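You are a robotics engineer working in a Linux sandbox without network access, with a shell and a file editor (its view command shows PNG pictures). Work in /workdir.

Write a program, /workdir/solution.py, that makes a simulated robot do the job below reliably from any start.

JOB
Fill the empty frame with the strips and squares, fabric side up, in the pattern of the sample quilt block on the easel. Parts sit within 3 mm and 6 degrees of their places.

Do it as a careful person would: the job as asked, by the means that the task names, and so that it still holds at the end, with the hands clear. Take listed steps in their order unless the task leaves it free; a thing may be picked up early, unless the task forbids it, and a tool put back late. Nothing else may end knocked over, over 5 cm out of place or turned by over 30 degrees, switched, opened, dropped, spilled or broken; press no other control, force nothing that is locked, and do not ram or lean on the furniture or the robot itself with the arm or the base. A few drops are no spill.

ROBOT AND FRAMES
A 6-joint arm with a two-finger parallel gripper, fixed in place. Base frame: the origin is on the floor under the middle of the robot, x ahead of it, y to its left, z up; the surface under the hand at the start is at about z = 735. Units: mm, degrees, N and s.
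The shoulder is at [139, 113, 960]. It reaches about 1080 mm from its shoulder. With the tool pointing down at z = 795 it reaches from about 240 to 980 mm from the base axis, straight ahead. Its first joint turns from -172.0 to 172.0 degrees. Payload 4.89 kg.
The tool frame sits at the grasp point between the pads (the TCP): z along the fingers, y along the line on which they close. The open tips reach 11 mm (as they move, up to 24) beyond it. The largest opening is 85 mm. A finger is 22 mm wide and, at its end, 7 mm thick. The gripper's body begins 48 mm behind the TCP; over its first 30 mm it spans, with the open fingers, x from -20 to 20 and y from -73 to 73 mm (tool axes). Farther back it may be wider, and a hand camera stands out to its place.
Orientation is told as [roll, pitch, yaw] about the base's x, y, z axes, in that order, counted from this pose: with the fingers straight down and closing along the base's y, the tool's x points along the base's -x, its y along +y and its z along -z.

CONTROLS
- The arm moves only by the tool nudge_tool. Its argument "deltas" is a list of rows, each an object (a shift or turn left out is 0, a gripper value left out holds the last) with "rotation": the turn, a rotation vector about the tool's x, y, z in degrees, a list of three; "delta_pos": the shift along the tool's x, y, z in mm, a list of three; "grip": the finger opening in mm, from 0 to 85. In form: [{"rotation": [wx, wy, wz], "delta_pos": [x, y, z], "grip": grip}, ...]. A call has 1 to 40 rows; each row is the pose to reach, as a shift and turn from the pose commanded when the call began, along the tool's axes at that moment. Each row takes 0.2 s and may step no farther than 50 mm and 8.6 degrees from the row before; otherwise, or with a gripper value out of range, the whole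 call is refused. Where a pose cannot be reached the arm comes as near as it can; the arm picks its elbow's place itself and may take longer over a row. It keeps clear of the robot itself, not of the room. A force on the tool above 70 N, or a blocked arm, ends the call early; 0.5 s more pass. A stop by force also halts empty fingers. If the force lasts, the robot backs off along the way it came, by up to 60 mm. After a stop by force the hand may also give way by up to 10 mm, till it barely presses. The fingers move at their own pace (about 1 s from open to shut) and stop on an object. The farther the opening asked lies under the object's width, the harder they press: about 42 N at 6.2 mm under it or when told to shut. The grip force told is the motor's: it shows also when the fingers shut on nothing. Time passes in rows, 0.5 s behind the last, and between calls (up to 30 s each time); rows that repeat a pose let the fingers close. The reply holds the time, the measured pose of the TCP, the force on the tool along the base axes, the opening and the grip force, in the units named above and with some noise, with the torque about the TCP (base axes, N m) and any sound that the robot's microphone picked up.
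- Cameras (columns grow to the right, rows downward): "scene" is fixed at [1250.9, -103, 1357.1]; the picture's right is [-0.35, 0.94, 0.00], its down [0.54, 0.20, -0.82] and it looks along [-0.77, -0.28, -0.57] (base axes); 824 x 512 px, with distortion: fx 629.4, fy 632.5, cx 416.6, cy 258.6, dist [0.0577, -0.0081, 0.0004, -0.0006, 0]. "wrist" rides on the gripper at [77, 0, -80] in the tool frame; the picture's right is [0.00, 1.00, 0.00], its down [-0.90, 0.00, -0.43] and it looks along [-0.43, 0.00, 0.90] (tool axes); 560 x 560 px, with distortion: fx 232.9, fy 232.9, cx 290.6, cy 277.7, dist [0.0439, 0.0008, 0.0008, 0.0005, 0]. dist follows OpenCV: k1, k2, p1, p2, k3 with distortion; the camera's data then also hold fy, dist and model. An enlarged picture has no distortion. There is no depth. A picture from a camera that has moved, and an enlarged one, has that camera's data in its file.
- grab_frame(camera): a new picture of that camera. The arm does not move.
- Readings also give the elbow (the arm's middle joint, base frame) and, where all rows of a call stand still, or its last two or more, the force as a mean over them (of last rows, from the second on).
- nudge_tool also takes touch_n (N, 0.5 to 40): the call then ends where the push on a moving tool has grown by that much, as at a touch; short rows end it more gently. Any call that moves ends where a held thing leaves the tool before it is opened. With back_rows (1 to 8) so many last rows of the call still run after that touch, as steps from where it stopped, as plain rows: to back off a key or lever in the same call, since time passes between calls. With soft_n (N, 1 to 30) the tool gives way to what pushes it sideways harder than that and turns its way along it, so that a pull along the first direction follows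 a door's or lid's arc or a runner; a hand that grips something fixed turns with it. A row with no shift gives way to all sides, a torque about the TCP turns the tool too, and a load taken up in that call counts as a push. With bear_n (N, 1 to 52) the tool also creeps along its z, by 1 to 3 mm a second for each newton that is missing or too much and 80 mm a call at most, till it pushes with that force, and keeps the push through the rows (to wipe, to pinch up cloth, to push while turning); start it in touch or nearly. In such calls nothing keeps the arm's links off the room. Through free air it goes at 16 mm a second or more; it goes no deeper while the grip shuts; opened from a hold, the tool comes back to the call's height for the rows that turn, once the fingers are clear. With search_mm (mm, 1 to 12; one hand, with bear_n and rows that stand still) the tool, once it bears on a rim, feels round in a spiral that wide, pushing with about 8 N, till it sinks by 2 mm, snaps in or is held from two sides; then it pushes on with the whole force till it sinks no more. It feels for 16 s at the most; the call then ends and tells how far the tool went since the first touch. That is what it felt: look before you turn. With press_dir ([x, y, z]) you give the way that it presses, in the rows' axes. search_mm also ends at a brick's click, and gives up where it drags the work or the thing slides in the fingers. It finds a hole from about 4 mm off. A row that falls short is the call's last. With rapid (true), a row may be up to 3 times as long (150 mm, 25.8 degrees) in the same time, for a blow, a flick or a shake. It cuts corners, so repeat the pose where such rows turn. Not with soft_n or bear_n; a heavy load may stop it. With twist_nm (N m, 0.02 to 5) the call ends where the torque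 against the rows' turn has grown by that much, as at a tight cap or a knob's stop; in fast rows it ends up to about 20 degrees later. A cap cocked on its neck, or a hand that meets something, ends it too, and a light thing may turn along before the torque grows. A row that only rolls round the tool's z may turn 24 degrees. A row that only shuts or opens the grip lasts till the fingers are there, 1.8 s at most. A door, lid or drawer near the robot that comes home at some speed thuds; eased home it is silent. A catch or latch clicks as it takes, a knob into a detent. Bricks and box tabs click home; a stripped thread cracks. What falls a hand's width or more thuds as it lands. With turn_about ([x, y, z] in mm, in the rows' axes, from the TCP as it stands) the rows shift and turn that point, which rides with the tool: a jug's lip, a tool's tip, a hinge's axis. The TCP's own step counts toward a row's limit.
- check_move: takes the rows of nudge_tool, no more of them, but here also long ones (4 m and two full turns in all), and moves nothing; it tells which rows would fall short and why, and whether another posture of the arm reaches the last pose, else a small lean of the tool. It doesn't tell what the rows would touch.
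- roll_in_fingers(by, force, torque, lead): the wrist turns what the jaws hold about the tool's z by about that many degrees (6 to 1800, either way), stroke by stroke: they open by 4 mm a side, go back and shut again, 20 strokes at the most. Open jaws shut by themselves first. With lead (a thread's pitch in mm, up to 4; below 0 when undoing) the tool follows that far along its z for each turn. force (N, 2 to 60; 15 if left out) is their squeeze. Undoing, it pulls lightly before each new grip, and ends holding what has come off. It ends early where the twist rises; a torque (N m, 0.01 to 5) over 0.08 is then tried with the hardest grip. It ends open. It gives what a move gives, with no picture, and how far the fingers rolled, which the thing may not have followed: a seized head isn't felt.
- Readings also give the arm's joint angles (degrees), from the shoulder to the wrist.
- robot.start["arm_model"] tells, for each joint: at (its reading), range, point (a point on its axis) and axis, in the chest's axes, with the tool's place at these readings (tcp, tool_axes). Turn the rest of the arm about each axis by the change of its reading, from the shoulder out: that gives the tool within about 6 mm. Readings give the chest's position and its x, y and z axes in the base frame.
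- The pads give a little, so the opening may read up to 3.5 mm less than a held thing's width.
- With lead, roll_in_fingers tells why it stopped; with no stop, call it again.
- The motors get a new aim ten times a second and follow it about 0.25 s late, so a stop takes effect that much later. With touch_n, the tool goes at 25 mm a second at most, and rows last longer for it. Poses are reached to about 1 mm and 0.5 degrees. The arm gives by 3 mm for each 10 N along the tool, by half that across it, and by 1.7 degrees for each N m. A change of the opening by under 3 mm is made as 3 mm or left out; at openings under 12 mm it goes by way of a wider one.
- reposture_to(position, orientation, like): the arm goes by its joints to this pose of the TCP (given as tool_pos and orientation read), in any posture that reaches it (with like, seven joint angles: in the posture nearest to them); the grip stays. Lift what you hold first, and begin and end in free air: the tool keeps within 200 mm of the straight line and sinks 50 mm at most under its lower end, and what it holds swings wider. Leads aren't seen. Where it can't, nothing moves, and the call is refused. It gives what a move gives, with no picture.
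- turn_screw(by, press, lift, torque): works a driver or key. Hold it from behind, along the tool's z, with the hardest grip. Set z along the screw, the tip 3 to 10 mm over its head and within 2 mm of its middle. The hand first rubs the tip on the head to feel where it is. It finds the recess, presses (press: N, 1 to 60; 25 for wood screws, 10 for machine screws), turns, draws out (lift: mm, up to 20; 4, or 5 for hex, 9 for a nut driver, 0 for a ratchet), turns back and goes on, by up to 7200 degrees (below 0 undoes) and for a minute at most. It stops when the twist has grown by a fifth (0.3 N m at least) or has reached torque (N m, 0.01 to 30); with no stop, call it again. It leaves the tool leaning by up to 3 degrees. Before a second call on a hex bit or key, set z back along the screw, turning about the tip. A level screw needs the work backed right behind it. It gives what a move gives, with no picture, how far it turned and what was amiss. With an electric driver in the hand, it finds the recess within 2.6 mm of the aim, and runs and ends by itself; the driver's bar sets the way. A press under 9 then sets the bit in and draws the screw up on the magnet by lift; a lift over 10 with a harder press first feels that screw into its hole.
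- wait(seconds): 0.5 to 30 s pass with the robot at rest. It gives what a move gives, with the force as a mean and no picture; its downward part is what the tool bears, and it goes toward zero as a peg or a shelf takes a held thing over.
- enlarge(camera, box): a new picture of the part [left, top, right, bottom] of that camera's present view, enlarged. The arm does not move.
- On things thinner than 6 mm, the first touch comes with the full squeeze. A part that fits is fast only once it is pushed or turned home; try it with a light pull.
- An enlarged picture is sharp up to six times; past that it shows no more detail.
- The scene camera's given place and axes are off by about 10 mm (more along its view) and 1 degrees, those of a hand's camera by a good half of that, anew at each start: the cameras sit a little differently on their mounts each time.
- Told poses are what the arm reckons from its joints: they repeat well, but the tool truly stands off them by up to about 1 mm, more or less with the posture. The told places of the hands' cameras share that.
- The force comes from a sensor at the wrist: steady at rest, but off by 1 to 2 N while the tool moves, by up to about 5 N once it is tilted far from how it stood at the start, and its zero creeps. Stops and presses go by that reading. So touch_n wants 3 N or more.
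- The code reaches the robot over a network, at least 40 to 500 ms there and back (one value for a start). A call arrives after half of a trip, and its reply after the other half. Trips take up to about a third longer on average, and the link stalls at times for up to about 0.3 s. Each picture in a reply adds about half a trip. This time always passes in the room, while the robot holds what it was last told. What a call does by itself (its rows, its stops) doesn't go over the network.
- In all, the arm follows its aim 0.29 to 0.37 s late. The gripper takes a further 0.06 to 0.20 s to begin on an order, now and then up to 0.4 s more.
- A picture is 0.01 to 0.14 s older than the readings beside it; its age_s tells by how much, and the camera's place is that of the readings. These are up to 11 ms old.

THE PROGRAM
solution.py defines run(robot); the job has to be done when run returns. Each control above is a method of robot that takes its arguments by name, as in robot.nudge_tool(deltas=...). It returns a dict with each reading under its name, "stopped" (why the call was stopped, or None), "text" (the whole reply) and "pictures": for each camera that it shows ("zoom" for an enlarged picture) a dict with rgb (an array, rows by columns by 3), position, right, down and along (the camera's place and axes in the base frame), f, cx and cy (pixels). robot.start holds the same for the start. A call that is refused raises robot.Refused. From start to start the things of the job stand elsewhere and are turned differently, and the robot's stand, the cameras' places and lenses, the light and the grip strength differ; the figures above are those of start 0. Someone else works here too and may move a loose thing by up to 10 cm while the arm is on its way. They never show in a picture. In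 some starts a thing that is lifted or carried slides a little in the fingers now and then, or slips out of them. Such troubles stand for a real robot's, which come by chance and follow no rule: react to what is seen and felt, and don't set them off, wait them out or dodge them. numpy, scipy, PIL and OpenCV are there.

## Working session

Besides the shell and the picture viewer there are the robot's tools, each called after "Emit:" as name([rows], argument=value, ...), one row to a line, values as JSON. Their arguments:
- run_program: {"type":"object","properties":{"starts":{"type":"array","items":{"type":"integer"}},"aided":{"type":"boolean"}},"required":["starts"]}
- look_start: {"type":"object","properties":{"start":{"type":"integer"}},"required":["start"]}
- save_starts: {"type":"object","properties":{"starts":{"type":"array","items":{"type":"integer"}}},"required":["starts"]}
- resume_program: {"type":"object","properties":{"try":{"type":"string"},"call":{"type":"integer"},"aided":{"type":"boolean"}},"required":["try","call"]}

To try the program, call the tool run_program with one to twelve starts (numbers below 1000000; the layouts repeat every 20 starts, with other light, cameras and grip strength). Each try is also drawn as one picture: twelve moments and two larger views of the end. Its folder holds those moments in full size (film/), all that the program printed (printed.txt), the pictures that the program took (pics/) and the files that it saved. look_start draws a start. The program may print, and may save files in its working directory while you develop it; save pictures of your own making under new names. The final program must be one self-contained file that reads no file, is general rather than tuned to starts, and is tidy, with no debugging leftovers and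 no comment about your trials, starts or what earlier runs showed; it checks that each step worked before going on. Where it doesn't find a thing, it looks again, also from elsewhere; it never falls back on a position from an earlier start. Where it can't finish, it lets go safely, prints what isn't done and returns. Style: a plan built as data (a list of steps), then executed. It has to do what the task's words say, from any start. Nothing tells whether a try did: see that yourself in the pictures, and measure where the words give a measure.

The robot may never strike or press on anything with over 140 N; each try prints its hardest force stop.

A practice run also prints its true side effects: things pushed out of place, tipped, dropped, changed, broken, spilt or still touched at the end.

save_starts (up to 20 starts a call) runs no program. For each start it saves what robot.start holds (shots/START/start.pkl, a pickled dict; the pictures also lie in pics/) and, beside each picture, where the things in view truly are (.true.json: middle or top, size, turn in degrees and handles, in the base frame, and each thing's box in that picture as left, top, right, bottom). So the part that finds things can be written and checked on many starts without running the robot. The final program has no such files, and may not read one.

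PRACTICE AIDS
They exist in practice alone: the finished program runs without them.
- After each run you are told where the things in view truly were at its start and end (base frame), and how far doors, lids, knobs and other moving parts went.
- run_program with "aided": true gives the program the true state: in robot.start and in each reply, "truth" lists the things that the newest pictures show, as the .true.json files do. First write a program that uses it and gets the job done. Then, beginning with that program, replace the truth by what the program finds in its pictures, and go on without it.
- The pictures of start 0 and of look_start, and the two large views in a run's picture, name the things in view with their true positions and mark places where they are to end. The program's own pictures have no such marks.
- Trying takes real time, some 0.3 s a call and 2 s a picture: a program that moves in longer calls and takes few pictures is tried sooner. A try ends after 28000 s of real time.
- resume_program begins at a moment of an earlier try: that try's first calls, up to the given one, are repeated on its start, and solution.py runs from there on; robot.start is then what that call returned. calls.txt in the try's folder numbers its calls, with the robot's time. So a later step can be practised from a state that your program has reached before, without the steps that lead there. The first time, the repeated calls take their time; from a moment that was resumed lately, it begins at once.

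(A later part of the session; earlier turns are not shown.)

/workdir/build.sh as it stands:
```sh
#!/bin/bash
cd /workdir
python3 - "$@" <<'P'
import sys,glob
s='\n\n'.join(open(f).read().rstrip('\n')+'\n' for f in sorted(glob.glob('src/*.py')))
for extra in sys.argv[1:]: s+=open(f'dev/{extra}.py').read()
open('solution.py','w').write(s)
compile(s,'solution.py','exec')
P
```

```bash
cd /workdir && sed -n 1,420p src/e_job.py
```

```text
@dataclass(eq=False)
class Piece:
    """A strip or square: its slot in the frame, the way from there into free room, and where it lies.

    While its pose is in doubt, that is None and near tells where it was last.
    """
    colour: str
    cells: int
    slot: Pose
    room: np.ndarray
    pose: Pose = None
    near: np.ndarray = None
    laid: bool = False

    def __str__(self):
        return f"the {self.colour} square" if self.cells == 1 else f"the {self.colour} strip of {self.cells} cells"

    @property
    def turns(self):
        """The turns that leave the piece looking the same."""
        return range(0, 360, 90 if self.cells == 1 else 180)

    def box(self, pose=None):
        """The piece as a box that stands on its lowest face."""
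        middle = (pose or self.pose) * Pose.at(z=PIECE_H / 2)
        turns = [Pose.at(roll=roll) for roll in range(0, 360, 90)] + [Pose.at(pitch=pitch) for pitch in (90, -90)]
        turn = min(turns, key=lambda turn: (middle * turn).tilt)
        size = np.abs(piece_size(self.cells) @ turn.axes)
        return Box(middle * turn * Pose.at(z=-size[2] / 2), *size, self.colour)

    def shape(self, pose=Pose.at()):
        return box_shape(self.colour, piece_size(self.cells), pose)

    def lose(self, near=None):
        if near is not None or self.pose:
            self.near = self.pose.pos if near is None else near
        self.pose, self.laid = None, False


@dataclass
class Grasp:
    """Where the hand grips, how wide the piece is there, and how far the fingers open round it."""
    stance: np.ndarray
    width: float
    opening: float


@dataclass
class Load:
    """The piece in the hand, its pose there and its width between the pads."""
    piece: Piece
    pose: Pose
    width: float

    @property
    def straight(self):
        """Whether it is held level, by its sides, near its middle and with the fabric up."""
        return self.pose.tilt < 3 and abs(self.pose.pos[0]) < 13 and abs(self.width - CELL) < 1


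def laying_order(tiling):
    """The pieces from the outside in, so that each can be laid against the wall or the ones before it."""
    free, left, pieces = set(np.ndindex(GRID, GRID)), list(tiling), []

    def open_sides(cells):
        return [(x, y, 0.0) for x, y in ((1, 0), (-1, 0), (0, 1), (0, -1))
                if all((row + y, col + x) in free for row, col in cells)]

    while left:
        colour, cells = min(left, key=lambda entry: (len(open_sides(entry[1])), -len(entry[1])))
        room = np.array([*open_sides(cells), (0.0, 0.0, 0.0)][0])
        pieces.append(Piece(colour, len(cells), block_pose(cells, FLOOR_H), room))
        left.remove((colour, cells))
        free -= set(cells)
    return pieces


def square_to_pads(pose):
    """The pose in the hand that a piece takes when the pads have centred it and turned it flat against them."""
    middle = pose * Pose.at(z=PIECE_H / 2)
    across = middle.axes[:, np.abs(middle.axes[1]).argmax()]
    turn = Rotation.from_rotvec(np.cross(across, (0, np.sign(across[1]), 0))).as_matrix()
    return Pose(middle.pos * (1, 0, 1), turn @ middle.axes) * Pose.at(z=-PIECE_H / 2)


def tipping_leans(fabric):
    """Leans from which a piece, let go, falls with its fabric side nearer the top; that side faces this way now."""
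    x, y, z = np.round(fabric)
    return [Pose.at(roll=roll) for roll in (65, -65)] if z < 0 else [Pose.at(pitch=-48 * x, roll=48 * y)]


class Job:
    SURVEY_H = 315.0
    HOVER = 55.0
    CARRY_H = 40.0
    GRIP_DEPTH = 8.0
    EASE = 2.0
    SWAY = 1.3
    SNUG = 0.8
    RUN_UP = 2.5
    PUSH_OPENING = 45.0

    def __init__(self, robot):
        self.robot, self.arm = robot, Arm(robot)
        self.lens, self.home = View(robot.start["pictures"]["wrist"], TABLE_TINT), self.arm.pose
        self.table, self.tint, self.mount = TABLE_Z, TABLE_TINT, np.zeros(6)
        self.frame = self.easel = self.clutter = self.load = None
        self.views, self.pieces, self.spots = [], [], []

    # What is known

    @property
    def laid(self):
        return [piece for piece in self.pieces if piece.laid]

    def on_table(self, point):
        return np.r_[point[:2], self.table]

    def table_box(self):
        return Box(Pose.at(z=self.table - 50), 4000, 4000, 50)

    def frame_box(self):
        return Box(self.frame, 2 * FRAME_OUT, 2 * FRAME_OUT, WALL_H)

    def low_boxes(self, piece=None):
        """The frame and the pieces other than this one, where they are known to be."""
        walls = [Box(self.frame * Pose.at(yaw=turn) * Pose.at((FRAME_OUT + FRAME_IN) / 2),
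                     FRAME_OUT - FRAME_IN, 2 * FRAME_OUT, WALL_H) for turn in range(0, 360, 90)]
        floor = Box(self.frame, 2 * FRAME_OUT, 2 * FRAME_OUT, FLOOR_H)
        return [floor, *walls, *(other.box() for other in self.pieces if other is not piece and other.pose)]

    def other_boxes(self, piece=None):
        """All that may hide the piece."""
        held = self.load and self.load.piece is not piece
        load = [self.load.piece.box(self.arm.pose * self.load.pose)] if held else []
        return self.easel.boxes() + self.low_boxes(piece) + load

    def set_frame(self, pose):
        for piece in self.laid:
            piece.pose = pose * self.frame.inverse() * piece.pose
        self.frame = pose

    # Moving

    def travel(self, goal, grip=None):
        """Take the hand to the goal by a way clear of the easel; a load is kept low."""
        balls = hand_balls(self.arm.opening)
        if grip is not None:
            balls = np.r_[balls, hand_balls(grip)]
        if self.load:
            balls = np.r_[balls, box_balls(self.load.piece.box(self.load.pose))]
        spots, low = [self.arm.aim[:3], goal[:3]], min(self.arm.aim[2], goal[2])
        spots += [spot + (self.arm.base - spot) * 0.15 for spot in spots]
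        if self.easel:
            spots += [self.easel.pose.out(heading(turn) * 230 + (0, 28, 0)) for turn in range(0, 360, 45)]
        heights = (low, max(self.arm.aim[2], goal[2]), self.table + 245)
        vias = {(x, y, max(z, low)) for x, y, _ in spots for z in heights}
        way = self.arm.route(goal, balls, [self.easel] if self.easel else [], vias, 0.01 if self.load else 0.0)
        if self.load:
            rows = spaced([self.arm.aim, *way], 10)
            lift = max(self.table + Clutter.HEIGHT + PIECE_H + tip_depth(CELL) - rows[:, 2].min(), 0)
            if self.arm.survey(rows, balls, [self.clutter])[1].min() < 0:
                way = [*raised(np.array([self.arm.aim, *way]), lift), goal]
        self.arm.go(*way, step=20 if self.load else 40, grip=grip)

    def best_stance(self, poses, opening):
        """The stance for whichever of these poses of the hand is in reach with most ease."""
        stances = np.concatenate([self.arm.windings(pose) for pose in poses])
        reached, gap = self.arm.survey(stances, hand_balls(opening), [self.easel])
        costs = np.abs(stances[:, 3] - self.arm.aim[3]) + 40 * np.maximum(10 - gap, 0)
        costs[~reached | (gap < -3)] = np.inf
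        if not np.isfinite(costs.min()):
            raise Trouble("the hand has no room there")
        return stances[costs.argmin()]

    def tips(self):
        return self.arm.pose.pos[2] - tip_depth(self.arm.opening)

    def rise(self, height):
        """Lift the fingertips straight up to this height over the table."""
        self.arm.go(raised(self.arm.aim, max(self.table + height - self.tips(), 0)), step=12)

    def feel_down(self, lowest, force):
        """Lower the hand gently; True if it touched something before its fingertips came to the height."""
        return not self.arm.move(raised(self.arm.aim, lowest - self.tips()), step=1.5, touch=force)

    # Looking

    def look(self, box=None, margin=0.0):
        """A picture from the hand: all of it, or enlarged round a box."""
        if box is None:
            picture = self.robot.grab_frame(camera="wrist")["pictures"]["wrist"]
        else:
            pixels = self.lens.project(self.home.out(self.arm.pose.into(box.corners(margin))))
            limit = min(self.lens.rgb.shape[:2])
            low, high = np.clip([pixels.min(0), pixels.max(0)], 0, limit)
            size = max(*(high - low), limit / 4)
            left, top = np.clip((low + high - size) / 2, 0, limit - size)
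            window = [int(value) for value in (left, top, left + size, top + size)]
            picture = self.robot.enlarge(camera="wrist", box=window)["pictures"]["zoom"]
        return View(picture, self.tint, self.mount, hand_boxes(self.arm.pose, self.arm.opening))

    def look_round(self, point, turns):
        """Pictures from high over a point, with the hand at these turns of the wrist."""
        out = (point - self.arm.base) * (1, 1, 0)
        above = self.arm.base + out * np.clip(np.linalg.norm(out), 350, 790) / np.linalg.norm(out)
        yaws, views = self.arm.swing(above) + np.array(turns), []
        for yaw in sorted(yaws, key=lambda yaw: yaw * np.sign(yaws.mean() - self.arm.aim[3] + 1e-6)):
            self.travel(np.r_[above[:2], self.table + self.SURVEY_H, yaw, 0, 0], grip=85)
            views.append(self.look())
        return views

    def look_closely(self, box):
        """Close pictures of a box from as many of four sides as the hand can get to."""
        stances, views = [], []
        for turn in range(30, 360, 90):
            for side, back, height in product((0, 40, -40), (50, 0), (110, 170, 240)):
                hand = Pose.at(*self.on_table(box.pose.pos), box.pose.yaw + turn + side) * Pose.at(-back, 0, height)
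                stance = self.arm.windings(hand)[:1]
                reached, gap = self.arm.survey(stance, hand_balls(85), [self.easel])
                if reached[0] and gap[0] > 15:
                    stances.append(stance[0])
                    break
        for stance in sorted(stances, key=lambda stance: stance[3]):
            self.travel(stance, grip=85)
            views.append(self.look(box, 40))
        return views

    # Finding the frame and the sample

    def find_frame(self):
        """Find the frame with the fixed camera or by searching, and look at it and all round it from above."""
        self.rise(self.SURVEY_H - 30)
        picture = self.robot.grab_frame(camera="scene")["pictures"]["scene"]
        guess = search_frame(View(picture, table_tint(picture["rgb"])), self.on_table(self.arm.base), 950)[1].pos
        ahead = bearing(self.home.pos - self.arm.base)
        for point in (guess, *(self.arm.base + heading(ahead + turn) * 600 for turn in (0, 35, -35, 70, -70))):
            self.views = self.look_round(point, range(-150, 151, 60))
            self.tint = np.median([table_tint(view.rgb) for view in self.views], axis=0)
            for view in self.views:
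                view.tint[:2] = self.tint
            finds = [search_frame(view, self.on_table(self.arm.aim), 400) for view in self.views]
            score, self.frame = max(finds, key=lambda find: find[0])
            if score > 0.4 and sum(np.linalg.norm(pose.pos - self.frame.pos) < 40 for _, pose in finds) > 1:
                if np.linalg.norm((self.frame.pos - self.arm.aim[:3])[:2]) > 100:
                    self.views += self.look_round(self.frame.pos, range(-150, 151, 60))
                return
        raise Trouble("the frame was not found")

    def measure_frame(self):
        """Touch the frame's floor for its height, then look at it from four sides to true up the hand camera."""
        self.find_frame()
        self.travel(np.r_[self.frame.pos[:2], self.table + 90, self.arm.aim[3:]], grip=0)
        self.arm.go(raised(self.arm.aim, -35))
        if not self.feel_down(self.table - 10, 4):
            raise Trouble("the floor of the frame was not felt")
        touched = np.r_[self.arm.pose.pos[:2], self.tips() - FLOOR_H]
        self.rise(80)
        self.frame.pos[2], swing, views = touched[2], self.arm.swing(touched), []
        for index, turn in enumerate(np.array([135, 45, -45, -135]) * np.sign(self.arm.aim[3] - swing)):
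            hand = Pose.at(*self.frame.pos, swing + turn) * Pose.at(10, 25 * (-1) ** index, 120)
            self.travel(stance_of(hand, swing + turn), grip=85)
            views.append(self.look(self.frame_box(), 25))
        mount, self.frame, share = calibrate(views, self.frame)
        if share < 0.55 or np.abs(self.frame.into(touched)).max() > FRAME_IN - 14:
            raise Trouble("the views of the frame do not agree")
        self.table, self.mount = touched[2], mount
        for view in self.views:
            view.remount(mount)

    def study_sample(self):
        """Read the sample, and turn its pattern to lie in the frame as it looks from in front of the easel."""
        self.rise(self.SURVEY_H - 50)
        rough = search_easel(self.views, self.frame.pos, 390, 7.5, np.arange(0, 360, 10))[1]
        for side in (0, 35, -35):
            yaw = bearing(rough.pose.pos - self.frame.pos) + side
            hand = Pose.at(*(rough.face.pos - heading(yaw) * 130 + UP * 180), yaw, -25)
            stance = self.arm.windings(hand)[0]
            swing = self.arm.swing(hand.pos)
            stance[3] = np.clip(stance[3], swing - 150, swing + 150)
            if self.arm.survey(stance[None], hand_balls(85), [])[0][0]:
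                self.travel(stance, grip=85)
                result = read_sample(self.look(Box(rough.face, 144, 144, 0), 55), rough)
                if result:
                    self.easel, self.pieces = result[0], laying_order(result[1])
                    self.frame = self.frame * Pose.at(yaw=90 * round((self.easel.pose.yaw - self.frame.yaw) / 90))
                    return
        self.views = self.look_round(rough.pose.pos, range(-150, 151, 60))
        raise Trouble("the sample could not be read")

    def track_frame(self, view, reaches=(2.5, 1.5)):
        """Follow the frame and what is laid in it in a close view; False if it is not about where it was."""
        shape = frame_shape()[:1] + [ring for piece in self.laid for ring in piece.shape(piece.slot)]
        slack = (reaches[0], reaches[0], 0, reaches[0] / 2, 0, 0)
        fit = fit_shape([view], shape, self.frame, slack, reaches, self.other_boxes())
        if fit.fixed:
            self.set_frame(fit.pose)
        return fit.fixed

    def refind_frame(self):
        """Look for the frame after it has been moved."""
        middle = self.frame.pos
        for turn in (0, 120, -120):
            self.travel(np.r_[middle[:2], self.table + 240, self.arm.swing(middle) + turn, 0, 0])
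            view = self.look()
            contents, old = [piece.box(piece.slot) for piece in self.laid], self.frame
            pose = search_frame(view, middle, 240, contents)[1]
            self.set_frame(pose if contents else pose * Pose.at(yaw=90 * round((old.yaw - pose.yaw) / 90)))
            if self.track_frame(view, (6, 4, 2.5)):
                return
            self.set_frame(old)
        raise Trouble("the frame was not found again")

    # Finding the pieces

    def spot_pieces(self, views, middle, reach):
        """Note where the views show loose pieces lying flat on the table."""
        loose = [piece for piece in self.pieces if not piece.laid]
        boxes = self.easel.boxes() + [piece.box() for piece in self.laid]
        fits = search_pieces(views, [(p.colour, p.cells) for p in loose], self.on_table(middle), reach, boxes)
        for piece, fit in zip(loose, fits):
            piece.pose = fit.pose if fit else piece.pose

    def map_table(self):
        """Find the pieces, what else is about, and the spots among them that are surely on the table."""
        self.spot_pieces(self.views, self.frame.pos, 480)
        self.clutter = Clutter(self.views, self.frame.pos, self.low_boxes())
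        corners = np.concatenate([box.corners() for box in self.low_boxes()])
        hull = cv2.convexHull(corners[:, :2].astype(np.float32))
        points = face_points(Pose.at(*self.frame.pos), 700, 700, 25).reshape(-1, 3)
        self.spots = np.array([point for point in points if cv2.pointPolygonTest(hull, tuple(point[:2]), True) > 0])

    def confirm(self, piece):
        """Hover over a piece that should lie flat, till a close look shows just where; False if it does not."""
        for _ in range(3):
            grasp = piece.pose and piece.pose.tilt < 3 and self.choose_grasp(piece)
            if not grasp:
                return False
            self.travel(raised(grasp.stance, self.HOVER), grip=grasp.opening)
            view, boxes = self.look(piece.box(), 25), self.other_boxes(piece)
            fit = fit_shape([view], piece.shape(), piece.pose, (8, 8, 0, 8, 0, 0), (8, 4, 2), boxes)
            if not (fit.sound and has_colour([view], fit.pose, piece.colour, piece.cells, boxes)
                    and print_share([view], fit.pose, piece.cells, boxes) >= PRINTED):
                return False
            change, piece.pose = stance_of(piece.pose.inverse() * fit.pose, 0), fit.pose
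            if np.abs(change).max() < 10:
                break
        return True

    def study(self, piece, views, point):
        """Make out, from several sides, a piece that may have fallen anyhow; False if the views do not show it."""
        boxes = self.other_boxes(piece)
        for guess in search_fallen(views, piece.colour, piece.cells, self.on_table(point), 300, boxes)[:1]:
            close = self.look_closely(piece.box(guess))
            if close:
                self.track_frame(close[-1], (5, 3, 1.5))
                piece.pose = fit_fallen(close, piece.colour, piece.cells, self.on_table(guess.pos), self.other_boxes(piece))
        return piece.pose is not None

    def make_out(self, piece):
        """Make sure how the piece lies; if it is not where it was, look for it from ever more places."""
        if self.confirm(piece):
            return
        piece.lose()
        ring = [self.frame.out(heading(turn) * 280) for turn in range(0, 360, 60)]
        for point in (piece.near, self.easel.pose.out([0, 150, 0]), self.frame.pos, *ring):
            if point is not None:
                views = self.look_round(point, (-120, 0, 120))
                self.spot_pieces(views, point, 330)
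                if self.confirm(piece):
                    return
                piece.lose()
                if self.study(piece, views, point):
                    return
        raise Trouble(f"{piece} was not found")

    # Taking up and putting aside

    def choose_grasp(self, piece, pose=None):
        """The plainest grasp that is in reach and leaves room for the hand, or None."""
        box, fabric, best = piece.box(pose), (pose or piece.pose).axes[:, 2], (np.inf, None)
        low = [self.table_box(), *(other for other in self.low_boxes(piece) if other.distance(box.pose.pos) < 220)]
        for turn, slack, depth in product(range(0, 360, 90), (12, 6), (self.GRIP_DEPTH, 4.5)):
            length, width = (box.width, box.length) if turn % 180 else (box.length, box.width)
            top = box.pose * Pose.at(z=box.height, yaw=turn)
            extra = 40 * (slack < 12) + 60 * (depth < self.GRIP_DEPTH) + 80 * (width > CELL + 1)
            extra += 50 * (abs(fabric @ top.axes[:, 0]) > 0.7)
            if width + slack > 85 or extra > best[0]:
                continue
            stances, costs = [], []
            offsets = np.arange(-round(length / CELL) + 1, round(length / CELL)) * CELL / 2
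            for offset, pitch, roll in product(offsets, range(-24, 25, 6), range(-18, 19, 6)):
                hand = top * Pose.at(offset, 0, -depth - 0.1 * abs(roll), 0, pitch, roll) * Pose.at(z=tip_depth(width))
                stances.append(self.arm.windings(hand)[0])
                costs.append(extra + abs(offset) + 3 * abs(pitch) + 4 * abs(roll))
            stances, balls = np.array(stances), hand_balls(width + slack)
            reached, gap = self.arm.survey(stances, balls, [self.easel])
            reached_above, gap_above = self.arm.survey(raised(stances, self.HOVER), balls, [self.easel])
            gap, low_gap = np.minimum(gap, gap_above), self.arm.survey(stances, balls, low)[1]
            costs += 5 * np.maximum(10 - gap, 0) + 25 * np.maximum(1.4 - low_gap, 0)
            costs += 0.05 * np.abs(stances[:, 3] - self.arm.aim[3])
            costs[~(reached & reached_above & (gap > 1) & (low_gap > -1))] = np.inf
            if costs.min() < best[0]:
                best = costs.min(), Grasp(stances[costs.argmin()], width, width + slack)
        return best[1]

    def holding(self):
        return self.load is not None and self.arm.opening > self.load.width - 4.5

    def take(self, piece, grasp):
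        """Grip the piece by the upper part of its sides and lift it."""
        above, close = raised(grasp.stance, self.HOVER), backed(grasp.stance, self.GRIP_DEPTH + 6)
        if np.abs(above - self.arm.aim).max() > 15 or abs(self.arm.opening - grasp.opening) > 3:
            self.travel(above, grip=grasp.opening)
        self.arm.go(raised(close, 16), close, step=20)
        if not self.arm.move(grasp.stance, step=2, touch=5):
            piece.lose()
            raise Trouble(f"the fingers met something at {piece}")
        self.arm.grip(grasp.width - 7)
        self.load = Load(piece, square_to_pads(self.arm.pose.inverse() * piece.pose), grasp.width)
```

```bash
cd /workdir && sed -n 420,900p src/e_job.py
```

```text
        self.load = Load(piece, square_to_pads(self.arm.pose.inverse() * piece.pose), grasp.width)
        piece.lose()
        if not self.holding() or self.arm.opening > grasp.width + 3:
            self.load = None
            raise Trouble(f"{piece} was not gripped")
        self.arm.go(raised(self.arm.aim, self.CARRY_H), step=10)

    def release(self):
        self.arm.grip(min(self.load.width + 7, 85))
        self.load = None

    def resting_stance(self):
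        """A stance that sets the load on a free spot: level if its fabric side is up, else ready to tip over."""
        piece, box = self.load.piece, self.load.piece.box(self.load.pose)
        balls = hand_balls(self.load.width + 12)
        obstacles = [self.easel, self.clutter, self.frame_box(), *self.low_boxes(piece)]
        spots = self.spots[np.min([obstacle.distance(self.spots + UP * 9) for obstacle in obstacles], 0) > 25]
        stances = []
        for lean, yaw in product(tipping_leans(box.pose.axes.T @ self.load.pose.axes[:, 2]), range(0, 360, 20)):
            hand = Pose.at(yaw=yaw) * lean * box.pose.inverse()
            lowest = min(*hand.out(box.corners())[:, 2], *(hand.out(balls[:, :3])[:, 2] - balls[:, 3] - 1))
            stances += [self.arm.windings(hand.shifted(spot - UP * lowest))[0] for spot in spots]
        balls = np.r_[balls, box_balls(box)]
        stances = np.array(stances).reshape(-1, 6)
        reached, gap = self.arm.survey(stances, balls, obstacles)
        reached &= self.arm.survey(raised(stances, 120), balls, [])[0] & (gap > 3)
        if not reached.any():
            raise Trouble("there is no free place on the table")
        costs = (np.linalg.norm(stances[:, :3] - self.frame.pos, axis=1) + 10 * np.maximum(25 - gap, 0)
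                 + 0.5 * np.linalg.norm(stances[:, :4] - self.arm.aim[:4], axis=1))
        return stances[np.where(reached, costs, np.inf).argmin()]

    def set_aside(self):
        """Put the load down on the table, where it can be taken up afresh."""
        load, stance = self.load, self.resting_stance()
        self.travel(raised(stance, self.CARRY_H + 10))
        self.arm.go(raised(stance, 20), step=10)
        self.arm.move(raised(stance, -3), step=1.5, touch=6)
        pose = self.arm.pose * load.pose
        self.release()
        load.piece.lose(pose.pos)
        self.arm.go(backed(self.arm.aim, 25), step=5)
        self.rise(65)
        if pose.tilt < 10:
            load.piece.pose = Pose.at(*self.on_table(pose.pos), pose.yaw)

    def push_stance(self, edge, way):
        """The hand, leaning back, with one finger just behind the edge of a top face and the other above that face."""
        tip = Pose.at(*(edge - way * self.RUN_UP - UP * 12), bearing(way) - 90, 0, 18)
        hand = tip * Pose.at(0, self.PUSH_OPENING / 2, tip_depth(self.PUSH_OPENING))
        return self.best_stance([hand, hand * Pose.at(yaw=180)], self.PUSH_OPENING)

    def push(self, edge, way, distance):
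        """Push what has this upper edge along the way."""
        stance = self.push_stance(edge, way)
        self.travel(raised(stance, max(self.arm.aim[2] - stance[2], 22)), grip=self.PUSH_OPENING)
        self.arm.settle(raised(stance, 18))
        if not self.arm.move(raised(self.arm.aim, -18), step=2.5, touch=4):
            raise Trouble("the finger met something beside what it was to push")
        self.arm.move(shifted(self.arm.aim, way * (self.RUN_UP + distance)), step=1.5 + distance / 20, touch=10)
        clear = shifted(self.arm.aim, -way * self.RUN_UP)
        self.arm.go(clear, raised(clear, 20), raised(clear, 60), step=12)

    def shove(self, piece):
        """Push a piece that is hemmed in to where it can be gripped."""
        box, others = piece.box(), [self.easel, self.clutter, *self.low_boxes(piece)]
        for distance, turn in product(range(15, 160, 15), range(0, 360, 90)):
            way = heading(box.pose.yaw + turn)
            edge = box.pose.out(UP * box.height) - way * (box.width if turn % 180 else box.length) / 2
            steps = way * np.arange(0, distance + 1, 5)[:, None]
            path = box_balls(box)[:, None, :3] + steps
            if min(other.distance(path).min() for other in others) > 8:
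                stances = np.array([shifted(self.push_stance(edge, way), step) for step in steps])
                reached, gaps = self.arm.survey(stances, hand_balls(self.PUSH_OPENING), others)
                if reached.all() and gaps.min() > -1 and self.choose_grasp(piece, piece.pose.shifted(steps[-1])):
                    piece.lose(box.pose.pos + steps[-1])
                    return self.push(edge, way, distance)
        piece.lose()
        raise Trouble(f"{piece} is out of the hand's reach")

    # Laying

    def slot_stance(self, pose):
        """The stance that brings the load to this pose, or to one that looks the same."""
        hands = [pose * Pose.at(yaw=turn) * self.load.pose.inverse() for turn in self.load.piece.turns]
        return self.best_stance(hands, CELL + 7)

    def measure_load(self, view):
        """Find just where the load sits between the pads, also if it has slid down a little."""
        piece, hand = self.load.piece, self.arm.pose
        for slack, reaches in (((1, 0.3, 0.2, 0.2, 0.1, 0), (3, 1.5)), ((0.3, 0.3, 4, 0.2, 0.1, 0), (7, 4, 2, 1.5))):
            fit = fit_shape([view], piece.shape(), hand * self.load.pose, slack, reaches, self.other_boxes(piece))
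            pose = hand.inverse() * fit.pose
            if (self.holding() and fit.whole and fit.share > 0.75 and abs(pose.pos[0] - self.load.pose.pos[0]) < 1.2
                    and pose.pos[2] + PIECE_H + tip_depth(CELL) > 3):
                self.load.pose = pose
                return
        raise Trouble(f"{piece} has slipped")

    def aim_at_slot(self, piece):
        """Bring the load over its slot, and measure it, the frame and the laid pieces in one picture."""
        for _ in range(4):
            over = self.frame * piece.slot.shifted(piece.room * self.EASE + UP * (self.CARRY_H - FLOOR_H))
            self.travel(self.slot_stance(over))
            view = self.look(self.frame_box(), 12)
            self.measure_load(view)
            if self.track_frame(view):
                return self.measure_laid(view)
            self.refind_frame()
        raise Trouble("the frame does not stay in place")

    def insert(self, piece):
        """Rock the load into its slot, a little off the side that it is to lie against, and let it go."""
        self.aim_at_slot(piece)
        slot = self.frame * piece.slot
        seat = self.slot_stance(slot)
        seat[4:] = np.where(np.abs(seat[4:]) < 2, 0, seat[4:])
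        seat[:3] += slot.pos - (Pose.at(*seat) * self.load.pose).pos
        under_fingers = Pose.at(*seat).out([(0, y, -tip_depth(CELL) - 2) for y in (-17, 17)])
        beside = any(other.box().distance(under_fingers).min() < 2 for other in self.laid)
        lowest = self.table + (FLOOR_H + PIECE_H if beside else WALL_H) + 1.5
        drop = max(lowest + tip_depth(CELL) - seat[2], 0.8)
        room = self.frame.axes @ piece.room
        tight = [axis for axis in self.frame.axes.T[:2] if abs(axis @ room) < 0.5]
        self.arm.settle(raised(shifted(seat, room * self.EASE), PIECE_H + 3))
        aim, way = raised(self.arm.aim, seat[2] - self.arm.pose.pos[2]), []
        for entry in (PIECE_H, WALL_H - FLOOR_H):
            if entry > drop + 4:
                sways = [axis * sign * self.SWAY for sign in (1, -1) for axis in tight] * (4 // len(tight))
                way += [raised(shifted(aim, sway), entry - depth)
                        for sway, depth in zip(sways, np.linspace(0.5, 4.5, len(sways)))]
        self.arm.move(*way, raised(aim, drop), step=1.4, touch=16)
        if not self.holding() or self.arm.pose.pos[2] > seat[2] + drop + 3:
            raise Trouble(f"{piece} did not go into its slot")
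        self.release()
        piece.pose = slot.shifted(room * self.EASE)

    def by_slot(self, piece):
        """Whether the piece lies on the frame's floor, fabric up, where a push brings it home."""
        x, y, z = self.frame.into(piece.pose.pos) - piece.slot.pos
        along, turn = np.array([x, y, 0]) @ piece.room, (self.frame * piece.slot).yaw - piece.pose.yaw
        return (piece.pose.tilt < 5 and abs(z) < 3 and abs(wrap(turn, piece.turns.step)) < 8 and along < 14
                and np.linalg.norm(np.array([x, y, 0]) - piece.room * max(along, 0)) < 3)

    def press(self, piece):
        """Press the piece down with shut fingers, and feel whether it lies on the floor of the frame."""
        top = self.table + FLOOR_H + PIECE_H
        self.rise(FLOOR_H + 2 * PIECE_H + 2)
        above = Pose.at(*piece.pose.pos[:2], top + PIECE_H + 2 + tip_depth(0), piece.pose.yaw)
        self.travel(self.best_stance([above * Pose.at(yaw=turn) for turn in range(0, 360, 90)], CELL))
        self.arm.grip(0)
        self.feel_down(top - 6, 10)
        proud = self.tips() - top
        self.arm.go(raised(self.arm.aim, 10))
        if abs(proud) > 2:
            piece.lose()
            raise Trouble(f"{piece} does not lie flat")
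        piece.laid = True
        return proud

    def open_side(self, piece):
        """The middles of the cells' lengths along which a laid piece borders on free room, in the frame's axes."""
        cells = piece.slot.out(np.outer(np.arange(piece.cells) - (piece.cells - 1) / 2, heading(0)) * CELL)
        covered = [other.box(other.slot).distance(cells + piece.room * CELL + UP) < 0 for other in self.laid]
        return cells[~np.any(covered, axis=0)] + piece.room * CELL / 2

    def gap_behind(self, piece):
        """How far the open side of a laid piece stands out into the free room."""
        pose = self.frame.inverse() * piece.pose
        pose = pose * Pose.at(yaw=piece.turns.step * round((piece.slot.yaw - pose.yaw) / piece.turns.step))
        points = self.open_side(piece)
        return np.max((pose.out(piece.slot.into(points)) - points) @ piece.room, initial=-1.0)

    def measure_laid(self, view):
        for piece in self.laid:
            if len(self.open_side(piece)):
                piece.pose = fit_shape([view], piece.shape(), piece.pose, (3, 3, 0, 2, 0, 0), (3, 1.5),
                                       self.other_boxes(piece)).pose

    def look_at_block(self):
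        """Measure the frame and the laid pieces from close above."""
        for _ in range(3):
            hands = [self.frame * Pose.at(yaw=turn) * Pose.at(15, 0, 110) for turn in range(0, 360, 90)]
            self.travel(self.best_stance(hands, 85), grip=85)
            view = self.look(self.frame_box(), 12)
            if self.track_frame(view, (6, 3, 1.5)):
                return self.measure_laid(view)
            self.refind_frame()
        raise Trouble("the frame does not stay in place")

    def snug_up(self):
        """Push the laid pieces against what lies behind them, so that the next one has its full room."""
        for _ in range(3):
            piece = max(self.laid, key=self.gap_behind)
            gap = self.gap_behind(piece)
            if gap < self.SNUG:
                return
            room = self.frame.axes @ piece.room
            self.push(self.frame.out(self.open_side(piece).mean(0) + UP * PIECE_H) + room * gap, -room, gap + 2)
            piece.pose = self.frame * piece.slot
            self.look_at_block()

    def lay(self, piece):
        """Bring the piece from wherever it lies into its slot; an awkward hold is mended by way of the table."""
        for _ in range(6):
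            if piece.laid:
                return self.snug_up()
            self.make_out(piece)
            grasp = self.choose_grasp(piece)
            if self.by_slot(piece):
                self.press(piece)
            elif grasp is None:
                self.shove(piece)
            else:
                self.take(piece, grasp)
                if self.load.straight:
                    self.insert(piece)
                    self.press(piece)
                else:
                    self.set_aside()
        raise Trouble(f"{piece} could not be set straight")

    def check_block(self):
        """Look at the whole block, and lay anew what does not show its fabric in its place."""
        views = self.look_closely(self.frame_box())
        if not any([self.track_frame(view, (4, 2.5, 1.5)) for view in views]):
            self.refind_frame()
            raise Trouble("the frame had been moved")
        wrong = [piece for piece in self.pieces
                 if not has_colour(views, self.frame * piece.slot, piece.colour, piece.cells)
                 or print_share(views, self.frame * piece.slot, piece.cells) <= PRINTED]
        for piece in wrong:
            piece.lose()
        for piece in wrong:
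            self.lay(piece)
        if wrong:
            raise Trouble("pieces had to be laid anew")

    def recover(self):
        """Get the hand free and empty after a step that failed."""
        if self.holding():
            self.rise(self.CARRY_H + PIECE_H)
        if self.holding():
            self.set_aside()
        if self.load:
            self.load.piece.lose(self.arm.pose.pos)
            self.load = None
        if self.arm.opening > 3:
            self.arm.grip(min(self.arm.opening + 7, 85))
        self.rise(80)

    def withdraw(self):
        self.recover()
        self.rise(200)


def carry_out(job, plan, tries):
    """Do the steps in their order; gives the steps that are left when one has failed too often."""
    for index, (name, action, *arguments) in enumerate(plan):
        for attempt in range(tries):
            try:
                if attempt:
                    job.recover()
                action(*arguments)
                break
            except (Trouble, job.robot.Refused) as trouble:
                print(f"{name}: {trouble}")
        else:
            return [step[0] for step in plan[index:]]
    return []


def run(robot):
    job = Job(robot)
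    left = carry_out(job, [("measure the frame", job.measure_frame),
                           ("read the sample", job.study_sample),
                           ("find the pieces", job.map_table)], 3)
    left = left or carry_out(job, [*((f"lay {piece}", job.lay, piece) for piece in job.pieces),
                                   ("check the block", job.check_block)], 8)
    left += carry_out(job, [("withdraw", job.withdraw)], 3)
    print("Not done: " + "; ".join(left) if left else "The block is laid.")
```

```bash
cd /workdir && cat dev/hook.py dev/judge.py && ./build.sh hook && ls runs | tail -5 && nproc
```

```text
# ---- development logging only ----
import pickle as _pk, time as _time, traceback as _tb, builtins as _bi
np.set_printoptions(suppress=True, linewidth=200, precision=2)
_LOG = open("log.txt", "w"); _META = []; _S = {"n": 0, "pic": 0, "job": None, "truth": {}}
def _log(*a):
    _bi.print(*a, file=_LOG, flush=True)
def print(*a):
    _log("!!", *a); _bi.print(*[x[:100] for x in a])
class _Spy:
    def __init__(s, r): s._r = r; s.start = r.start; s.Refused = r.Refused
    def __getattr__(s, k):
        def call(**kw):
            r = getattr(s._r, k)(**kw); _S["n"] += 1
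            for t in r.get("truth") or []: _S["truth"][t["name"]] = t
            if k == "nudge_tool":
                _log(f"   #{_S['n']} t{r['time']:.0f} n{len(kw['deltas'])}", "T" if "touch_n" in kw else "", r["tool_pos"], r["orientation"], "F", r.get("mean force", r["ft_force"]), "M", r["moment"], "op", r["opening"], r["finger_force"], (r["stopped"] or "")[:60], r.get("heard") or "")
            return r
        return call
_look = Job.look
def _l(self, *a):
    v = _look(self, *a); v.n = _S["n"]
    _META.append(dict(n=v.n, tint=self.tint, mount=self.mount, hand=(self.arm.pose.pos, self.arm.pose.axes), opening=self.arm.opening, table=self.table,
                      frame=self.frame and (self.frame.pos, self.frame.axes), easel=self.easel and (self.easel.pose.pos, self.easel.pose.axes),
                      pieces=[(p.colour, p.cells, p.pose and (p.pose.pos, p.pose.axes), p.laid, (p.slot.pos, p.slot.axes)) for p in self.pieces], truth=dict(_S["truth"])))
    return v
Job.look = _l
_fit = fit_shape
def fit_shape(views, shape, pose, slack, reaches, boxes=()):
    f = _fit(views, shape, pose, slack, reaches, boxes)
    if len(views) <= 1 and shape[0].colour != "wood":
        _log(f"  fit#{getattr(views[0], 'n', '')}", shape[0].colour, "d", stance_of(pose.inverse() * f.pose, 0), f.hits[:4], f.sought[:4], round(f.share, 2), "" if f.sound else "unsound" if f.fixed else "LOST")
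    return f
def _wrap(name, show=lambda s, r: ""):
    f = getattr(Job, name)
    def g(self, *a):
        _log(">", name, *[x for x in a if isinstance(x, Piece)]); t = _time.process_time()
        r = f(self, *a); x = show(self, r)
        if x: _log("<", name, x, f"cpu {_time.process_time() - t:.1f}")
        return r
    setattr(Job, name, g)
_wrap("measure_frame", lambda s, r: f"table {s.table:.1f} mount {s.mount} frame {stance_of(s.frame, 0)}")
_wrap("study_sample", lambda s, r: f"easel {stance_of(s.easel.pose, 0)}")
_wrap("map_table", lambda s, r: "missing " + str([str(p) for p in s.pieces if not p.pose]))
_wrap("take", lambda s, r: f"in hand {stance_of(s.load.pose, 0)} w {s.load.width}")
_wrap("aim_at_slot", lambda s, r: f"in hand {stance_of(s.load.pose, 0)} gaps {np.array([s.gap_behind(p) for p in s.laid])}")
_wrap("look_at_block", lambda s, r: f"gaps {np.array([s.gap_behind(p) for p in s.laid])}")
_wrap("press", lambda s, r: f"proud {r:.2f}")
_wrap("study", lambda s, r: f"{r} " + str([stance_of(p.pose, 0) for p in s.pieces if p.pose and not p.laid][:1]))
for _n in ("insert", "set_aside", "refind_frame", "push", "shove", "look_round", "recover", "lay", "check_block"): _wrap(_n)
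_ps = print_share
def print_share(views, *a):
    r = _ps(views, *a)
    if len(views) == 1: _log(f"  print {r:.3f}")
    return r
_run = run
def run(robot):
    try:
        _run(_Spy(robot))
    except Exception:
        _log(_tb.format_exc()); _bi.print(_tb.format_exc()[-600:])
    finally:
        _pk.dump(_META, open("meta.pkl", "wb"))
"""summary of runs"""
import sys,glob,re,numpy as np
np.set_printoptions(suppress=True,linewidth=200,precision=1)
for d in sorted(glob.glob(f'runs/{sys.argv[1]}_*')):
    L=open(d+'/log.txt').read().split('\n')
    gaps=[max(map(float,re.search(r'\[(.*)\]',l)[1].split())) for l in L if l.startswith('< look_at_block')]
    proud=[float(l.split()[3]) for l in L if l.startswith('< press')]
    F=[];ins=False
    for l in L:
        if l.startswith('> '): ins=l.startswith('> aim_at')
        if ins and ' T ' in l: F.append(float(re.search(r'F \[(.*?)\]',l)[1].split(',')[2]))
    ev={}
    for l in L:
        m=re.match(r'> (study the|set_aside|refind|recover|shove|push|look_round)',l)
        if m: ev[m[1]]=ev.get(m[1],0)+1
    pr=[float(l.split()[1]) for l in L if l.startswith('  print')]
    print(d[5:],ev,'gap',np.array(gaps).max(initial=-9).round(1),'proud',np.abs(proud).max(initial=0).round(1),'Fz',np.sort(F)[-3:],'print',min(pr,default=0))
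    for l in L:
        if (l.startswith('!!') and 'is laid' not in l) or 'Error' in l: print('     ',l[3:110])
    if len(sys.argv)>2: print('   ',np.array(gaps),np.array(F))
013_start21
013_start23
013_start26
014_start21
014_start26
2
```

Emit:
run_program(starts=[40,55,56,20,23,25], aided=true)

```text
start 40: the program ran to its end; ended at 860 s after 417 calls; force stops 0; side effects: none; picture: runs/015_start40/film.png
truly, at the start (base frame, mm): empty frame middle [515.0, -435.0, 744.0], turned 173.0 degrees; red square middle [608.0, -293.0, 744.0], turned 29.0 degrees; white square middle [749.0, -647.0, 744.0], turned -110.0 degrees; yellow short strip middle [357.0, -322.0, 744.0], turned -23.0 degrees; teal short strip middle [665.0, -472.0, 744.0], turned -145.0 degrees; blue short strip middle [755.0, -453.0, 744.0], turned -33.0 degrees; pink short strip middle [759.0, -544.0, 744.0], turned 153.0 degrees; orange strip middle [753.0, -341.0, 744.0], turned -176.0 degrees; green strip middle [504.0, -282.0, 744.0], turned 135.0 degrees; purple long strip middle [399.0, -623.0, 744.0], turned 141.0 degrees; yellow long strip middle [340.0, -424.0, 744.0], turned -91.0 degrees; pink long strip middle [756.0, -294.0, 744.0], turned -180.0 degrees; quilt block sample middle [579.0, -674.0, 830.0], turned 174.0 degrees
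truly, at the end (base frame, mm): empty frame middle [515.0, -435.0, 744.0], turned 172.0 degrees; red square middle [529.0, -424.0, 755.0], turned -8.0 degrees; white square middle [524.0, -449.0, 755.0], turned -98.0 degrees; yellow short strip middle [502.0, -433.0, 755.0], turned 82.0 degrees; teal short strip middle [520.0, -398.0, 755.0], turned 172.0 degrees; blue short strip middle [553.0, -427.0, 755.0], turned -98.0 degrees; pink short strip middle [521.0, -473.0, 755.0], turned 172.0 degrees; orange strip middle [478.0, -430.0, 755.0], turned -98.0 degrees; green strip middle [523.0, -375.0, 755.0], turned 172.0 degrees; purple long strip middle [576.0, -431.0, 755.0], turned 82.0 degrees; yellow long strip middle [519.0, -496.0, 755.0], turned 172.0 degrees; pink long strip middle [455.0, -427.0, 755.0], turned -98.0 degrees; quilt block sample middle [579.0, -674.0, 830.0], turned 174.0 degrees
lay the pink strip of 3 cells: the arm was stopped: stopped in row 5: the held thing left the tool; 
lay the blue strip of 3 cells: the blue strip of 3 cells has slipped
lay the blue strip of 3 cells: the blue strip of 3 cells has slipped
lay the blue strip of 3 cells: the blue strip of 3 cells has slipped
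lay the blue strip of 3 cells: the blue strip of 3 cells has slipped
lay the blue strip of 3 cells: the blue strip of 3 cells has slipped
The block is laid.

start 55: the program ran to its end; ended at 782 s after 342 calls; force stops 0; side effects: none; picture: runs/015_start55/film.png
truly, at the start (base frame, mm): empty frame middle [409.0, -566.0, 744.0], turned -95.0 degrees; red square middle [196.0, -801.0, 744.0], turned -142.0 degrees; white square middle [552.0, -818.0, 744.0], turned -19.0 degrees; yellow short strip middle [559.0, -752.0, 744.0], turned -3.0 degrees; teal short strip middle [730.0, -539.0, 744.0], turned -25.0 degrees; blue short strip middle [444.0, -423.0, 744.0], turned -156.0 degrees; pink short strip middle [636.0, -705.0, 744.0], turned 145.0 degrees; orange strip middle [614.0, -480.0, 744.0], turned -88.0 degrees; green strip middle [327.0, -412.0, 744.0], turned -151.0 degrees; purple long strip middle [269.0, -798.0, 744.0], turned -75.0 degrees; yellow long strip middle [228.0, -635.0, 744.0], turned -64.0 degrees; pink long strip middle [594.0, -624.0, 744.0], turned -161.0 degrees; quilt block sample middle [423.0, -875.0, 830.0], turned -170.0 degrees
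truly, at the end (base frame, mm): empty frame middle [408.0, -566.0, 744.0], turned -96.0 degrees; red square middle [421.0, -555.0, 755.0], turned 174.0 degrees; white square middle [419.0, -580.0, 755.0], turned -6.0 degrees; yellow short strip middle [395.0, -566.0, 755.0], turned 84.0 degrees; teal short strip middle [411.0, -530.0, 755.0], turned -6.0 degrees; blue short strip middle [446.0, -558.0, 755.0], turned -96.0 degrees; pink short strip middle [416.0, -604.0, 755.0], turned 174.0 degrees; orange strip middle [372.0, -563.0, 755.0], turned -96.0 degrees; green strip middle [415.0, -506.0, 755.0], turned 174.0 degrees; purple long strip middle [470.0, -561.0, 755.0], turned -96.0 degrees; yellow long strip middle [414.0, -628.0, 755.0], turned -6.0 degrees; pink long strip middle [348.0, -560.0, 755.0], turned -96.0 degrees; quilt block sample middle [423.0, -875.0, 830.0], turned -170.0 degrees
lay the orange strip of 4 cells: the arm was stopped: stopped in row 5: the held thing left the tool
The block is laid.

start 56: the program ran to its end; ended at 694 s after 350 calls; force stops 0; side effects: none; picture: runs/015_start56/film.png
truly, at the start (base frame, mm): empty frame middle [404.0, -595.0, 744.0], turned -178.0 degrees; red square middle [345.0, -467.0, 744.0], turned 148.0 degrees; white square middle [475.0, -476.0, 744.0], turned -17.0 degrees; yellow short strip middle [266.0, -502.0, 744.0], turned 159.0 degrees; teal short strip middle [647.0, -474.0, 744.0], turned -101.0 degrees; blue short strip middle [505.0, -415.0, 744.0], turned 165.0 degrees; pink short strip middle [601.0, -640.0, 744.0], turned 19.0 degrees; orange strip middle [590.0, -846.0, 744.0], turned -36.0 degrees; green strip middle [471.0, -730.0,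 744.0], turned -173.0 degrees; purple long strip middle [222.0, -750.0, 744.0], turned -125.0 degrees; yellow long strip middle [227.0, -613.0, 744.0], turned -129.0 degrees; pink long strip middle [733.0, -569.0, 744.0], turned 53.0 degrees
truly, at the end (base frame, mm): empty frame middle [403.0, -595.0, 744.0], turned -178.0 degrees; red square middle [414.0, -582.0, 755.0], turned -178.0 degrees; white square middle [415.0, -607.0, 755.0], turned 1.0 degrees; yellow short strip middle [390.0, -595.0, 755.0], turned -88.0 degrees; teal short strip middle [402.0, -558.0, 755.0], turned -178.0 degrees; blue short strip middle [439.0, -582.0, 755.0], turned -88.0 degrees; pink short strip middle [416.0, -631.0, 755.0], turned 2.0 degrees; orange strip middle [366.0, -596.0, 755.0], turned 92.0 degrees; green strip middle [401.0, -534.0, 755.0], turned -178.0 degrees; purple long strip middle [463.0, -580.0, 755.0], turned -88.0 degrees; yellow long strip middle [417.0, -655.0, 755.0], turned -178.0 degrees; pink long strip middle [342.0, -597.0, 755.0], turned 92.0 degrees; quilt block sample middle [389.0, -869.0, 830.0], turned -157.0 degrees
lay the orange strip of 4 cells: the orange strip of 4 cells has slipped
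lay the yellow strip of 2 cells: the yellow strip of 2 cells has slipped
The block is laid.

start 20: the program ran to its end; ended at 735 s after 338 calls; force stops 0; side effects: none; picture: runs/015_start20/film.png
truly, at the start (base frame, mm): empty frame middle [515.0, -435.0, 744.0], turned 173.0 degrees; red square middle [608.0, -293.0, 744.0], turned 29.0 degrees; white square middle [749.0, -647.0, 744.0], turned -110.0 degrees; yellow short strip middle [357.0, -322.0, 744.0], turned -23.0 degrees; teal short strip middle [665.0, -472.0, 744.0], turned -145.0 degrees; blue short strip middle [755.0, -453.0, 744.0], turned -33.0 degrees; pink short strip middle [759.0, -544.0, 744.0], turned 153.0 degrees; orange strip middle [753.0, -341.0, 744.0], turned -176.0 degrees; green strip middle [504.0, -282.0, 744.0], turned 135.0 degrees; purple long strip middle [399.0, -623.0, 744.0], turned 141.0 degrees; yellow long strip middle [340.0, -424.0, 744.0], turned -91.0 degrees; pink long strip middle [756.0, -294.0, 744.0], turned -180.0 degrees; quilt block sample middle [579.0, -674.0, 830.0], turned 174.0 degrees
truly, at the end (base frame, mm): empty frame middle [514.0, -436.0, 744.0], turned 172.0 degrees; red square middle [527.0, -425.0, 755.0], turned -8.0 degrees; white square middle [524.0, -449.0, 755.0], turned -98.0 degrees; yellow short strip middle [502.0, -434.0, 755.0], turned 82.0 degrees; teal short strip middle [519.0, -399.0, 755.0], turned 172.0 degrees; blue short strip middle [552.0, -428.0, 755.0], turned -98.0 degrees; pink short strip middle [521.0, -473.0, 755.0], turned 172.0 degrees; orange strip middle [478.0, -431.0, 755.0], turned -98.0 degrees; green strip middle [523.0, -376.0, 755.0], turned 172.0 degrees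; purple long strip middle [576.0, -432.0, 755.0], turned 82.0 degrees; yellow long strip middle [518.0, -497.0, 755.0], turned 172.0 degrees; pink long strip middle [454.0, -427.0, 755.0], turned -98.0 degrees; quilt block sample middle [579.0, -674.0, 830.0], turned 174.0 degrees
The block is laid.

start 23: the program ran to its end; ended at 854 s after 387 calls; force stops 0; side effects: none; picture: runs/015_start23/film.png
truly, at the start (base frame, mm): empty frame middle [472.0, -541.0, 744.0], turned 175.0 degrees; red square middle [229.0, -744.0, 744.0], turned -53.0 degrees; white square middle [652.0, -708.0, 744.0], turned -32.0 degrees; yellow short strip middle [323.0, -530.0, 744.0], turned -22.0 degrees; teal short strip middle [682.0, -407.0, 744.0], turned 52.0 degrees; blue short strip middle [679.0, -501.0, 744.0], turned 25.0 degrees; pink short strip middle [617.0, -651.0, 744.0], turned -159.0 degrees; orange strip middle [420.0, -389.0, 744.0], turned 178.0 degrees; green strip middle [310.0, -393.0, 744.0], turned -145.0 degrees; purple long strip middle [293.0, -629.0, 744.0], turned -172.0 degrees; yellow long strip middle [218.0, -508.0, 744.0], turned 65.0 degrees; pink long strip middle [720.0, -568.0, 744.0], turned 175.0 degrees
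truly, at the end (base frame, mm): empty frame middle [472.0, -541.0, 744.0], turned 175.0 degrees; red square middle [485.0, -529.0, 755.0], turned -95.0 degrees; white square middle [484.0, -554.0, 755.0], turned -5.0 degrees; yellow short strip middle [460.0, -540.0, 755.0], turned 85.0 degrees; teal short strip middle [476.0, -504.0, 755.0], turned -5.0 degrees; blue short strip middle [510.0, -532.0, 755.0], turned 85.0 degrees; pink short strip middle [482.0, -578.0, 755.0], turned 175.0 degrees; orange strip middle [436.0, -538.0, 755.0], turned -95.0 degrees; green strip middle [478.0, -481.0, 755.0], turned 175.0 degrees; purple long strip middle [534.0, -533.0, 755.0], turned -95.0 degrees; yellow long strip middle [480.0, -602.0, 755.0], turned -5.0 degrees; pink long strip middle [412.0, -535.0, 755.0], turned -95.0 degrees; quilt block sample middle [444.0, -799.0, 830.0], turned -161.0 degrees; lantern roof middle [790.0, -665.0, 761.0], turned -176.0 degrees
lay the pink strip of 6 cells: the pink strip of 6 cells has slipped
lay the purple strip of 5 cells: the arm was stopped: stopped in row 5: the held thing left the tool
The block is laid.

start 25: the program ran to its end; ended at 693 s after 361 calls; force stops 0; side effects: none; picture: runs/015_start25/film.png
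truly, at the start (base frame, mm): empty frame middle [302.0, -445.0, 744.0], turned 178.0 degrees; red square middle [229.0, -323.0, 744.0], turned -75.0 degrees; white square middle [488.0, -426.0, 744.0], turned 105.0 degrees; yellow short strip middle [371.0, -589.0, 744.0], turned 15.0 degrees; teal short strip middle [516.0, -500.0, 744.0], turned -155.0 degrees; blue short strip middle [479.0, -334.0, 744.0], turned 158.0 degrees; pink short strip middle [568.0, -615.0, 744.0], turned 72.0 degrees; orange strip middle [645.0, -461.0, 744.0], turned 93.0 degrees; green strip middle [135.0, -307.0, 744.0], turned 28.0 degrees; purple long strip middle [151.0, -638.0, 744.0], turned -122.0 degrees; yellow long strip middle [129.0, -438.0, 744.0], turned 93.0 degrees; pink long strip middle [442.0, -544.0, 744.0], turned 90.0 degrees
truly, at the end (base frame, mm): empty frame middle [301.0, -445.0, 744.0], turned 178.0 degrees; red square middle [313.0, -433.0, 755.0], turned -92.0 degrees; white square middle [312.0, -457.0, 755.0], turned 88.0 degrees; yellow short strip middle [288.0, -444.0, 755.0], turned 88.0 degrees; teal short strip middle [303.0, -408.0, 755.0], turned 178.0 degrees; blue short strip middle [338.0, -433.0, 755.0], turned -92.0 degrees; pink short strip middle [312.0, -482.0, 755.0], turned -2.0 degrees; orange strip middle [264.0, -443.0, 755.0], turned 88.0 degrees; green strip middle [303.0, -384.0, 755.0], turned -2.0 degrees; purple long strip middle [362.0, -434.0, 755.0], turned -92.0 degrees; yellow long strip middle [312.0, -506.0, 755.0], turned 178.0 degrees; pink long strip middle [240.0, -443.0, 755.0], turned -92.0 degrees; quilt block sample middle [330.0, -719.0, 830.0], turned 180.0 degrees
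lay the pink strip of 6 cells: the pink strip of 6 cells was not gripped
lay the green strip of 4 cells: the arm was stopped: stopped in row 11: the held thing left the tool
lay the pink strip of 3 cells: the pink strip of 3 cells has slipped
The block is laid.
```

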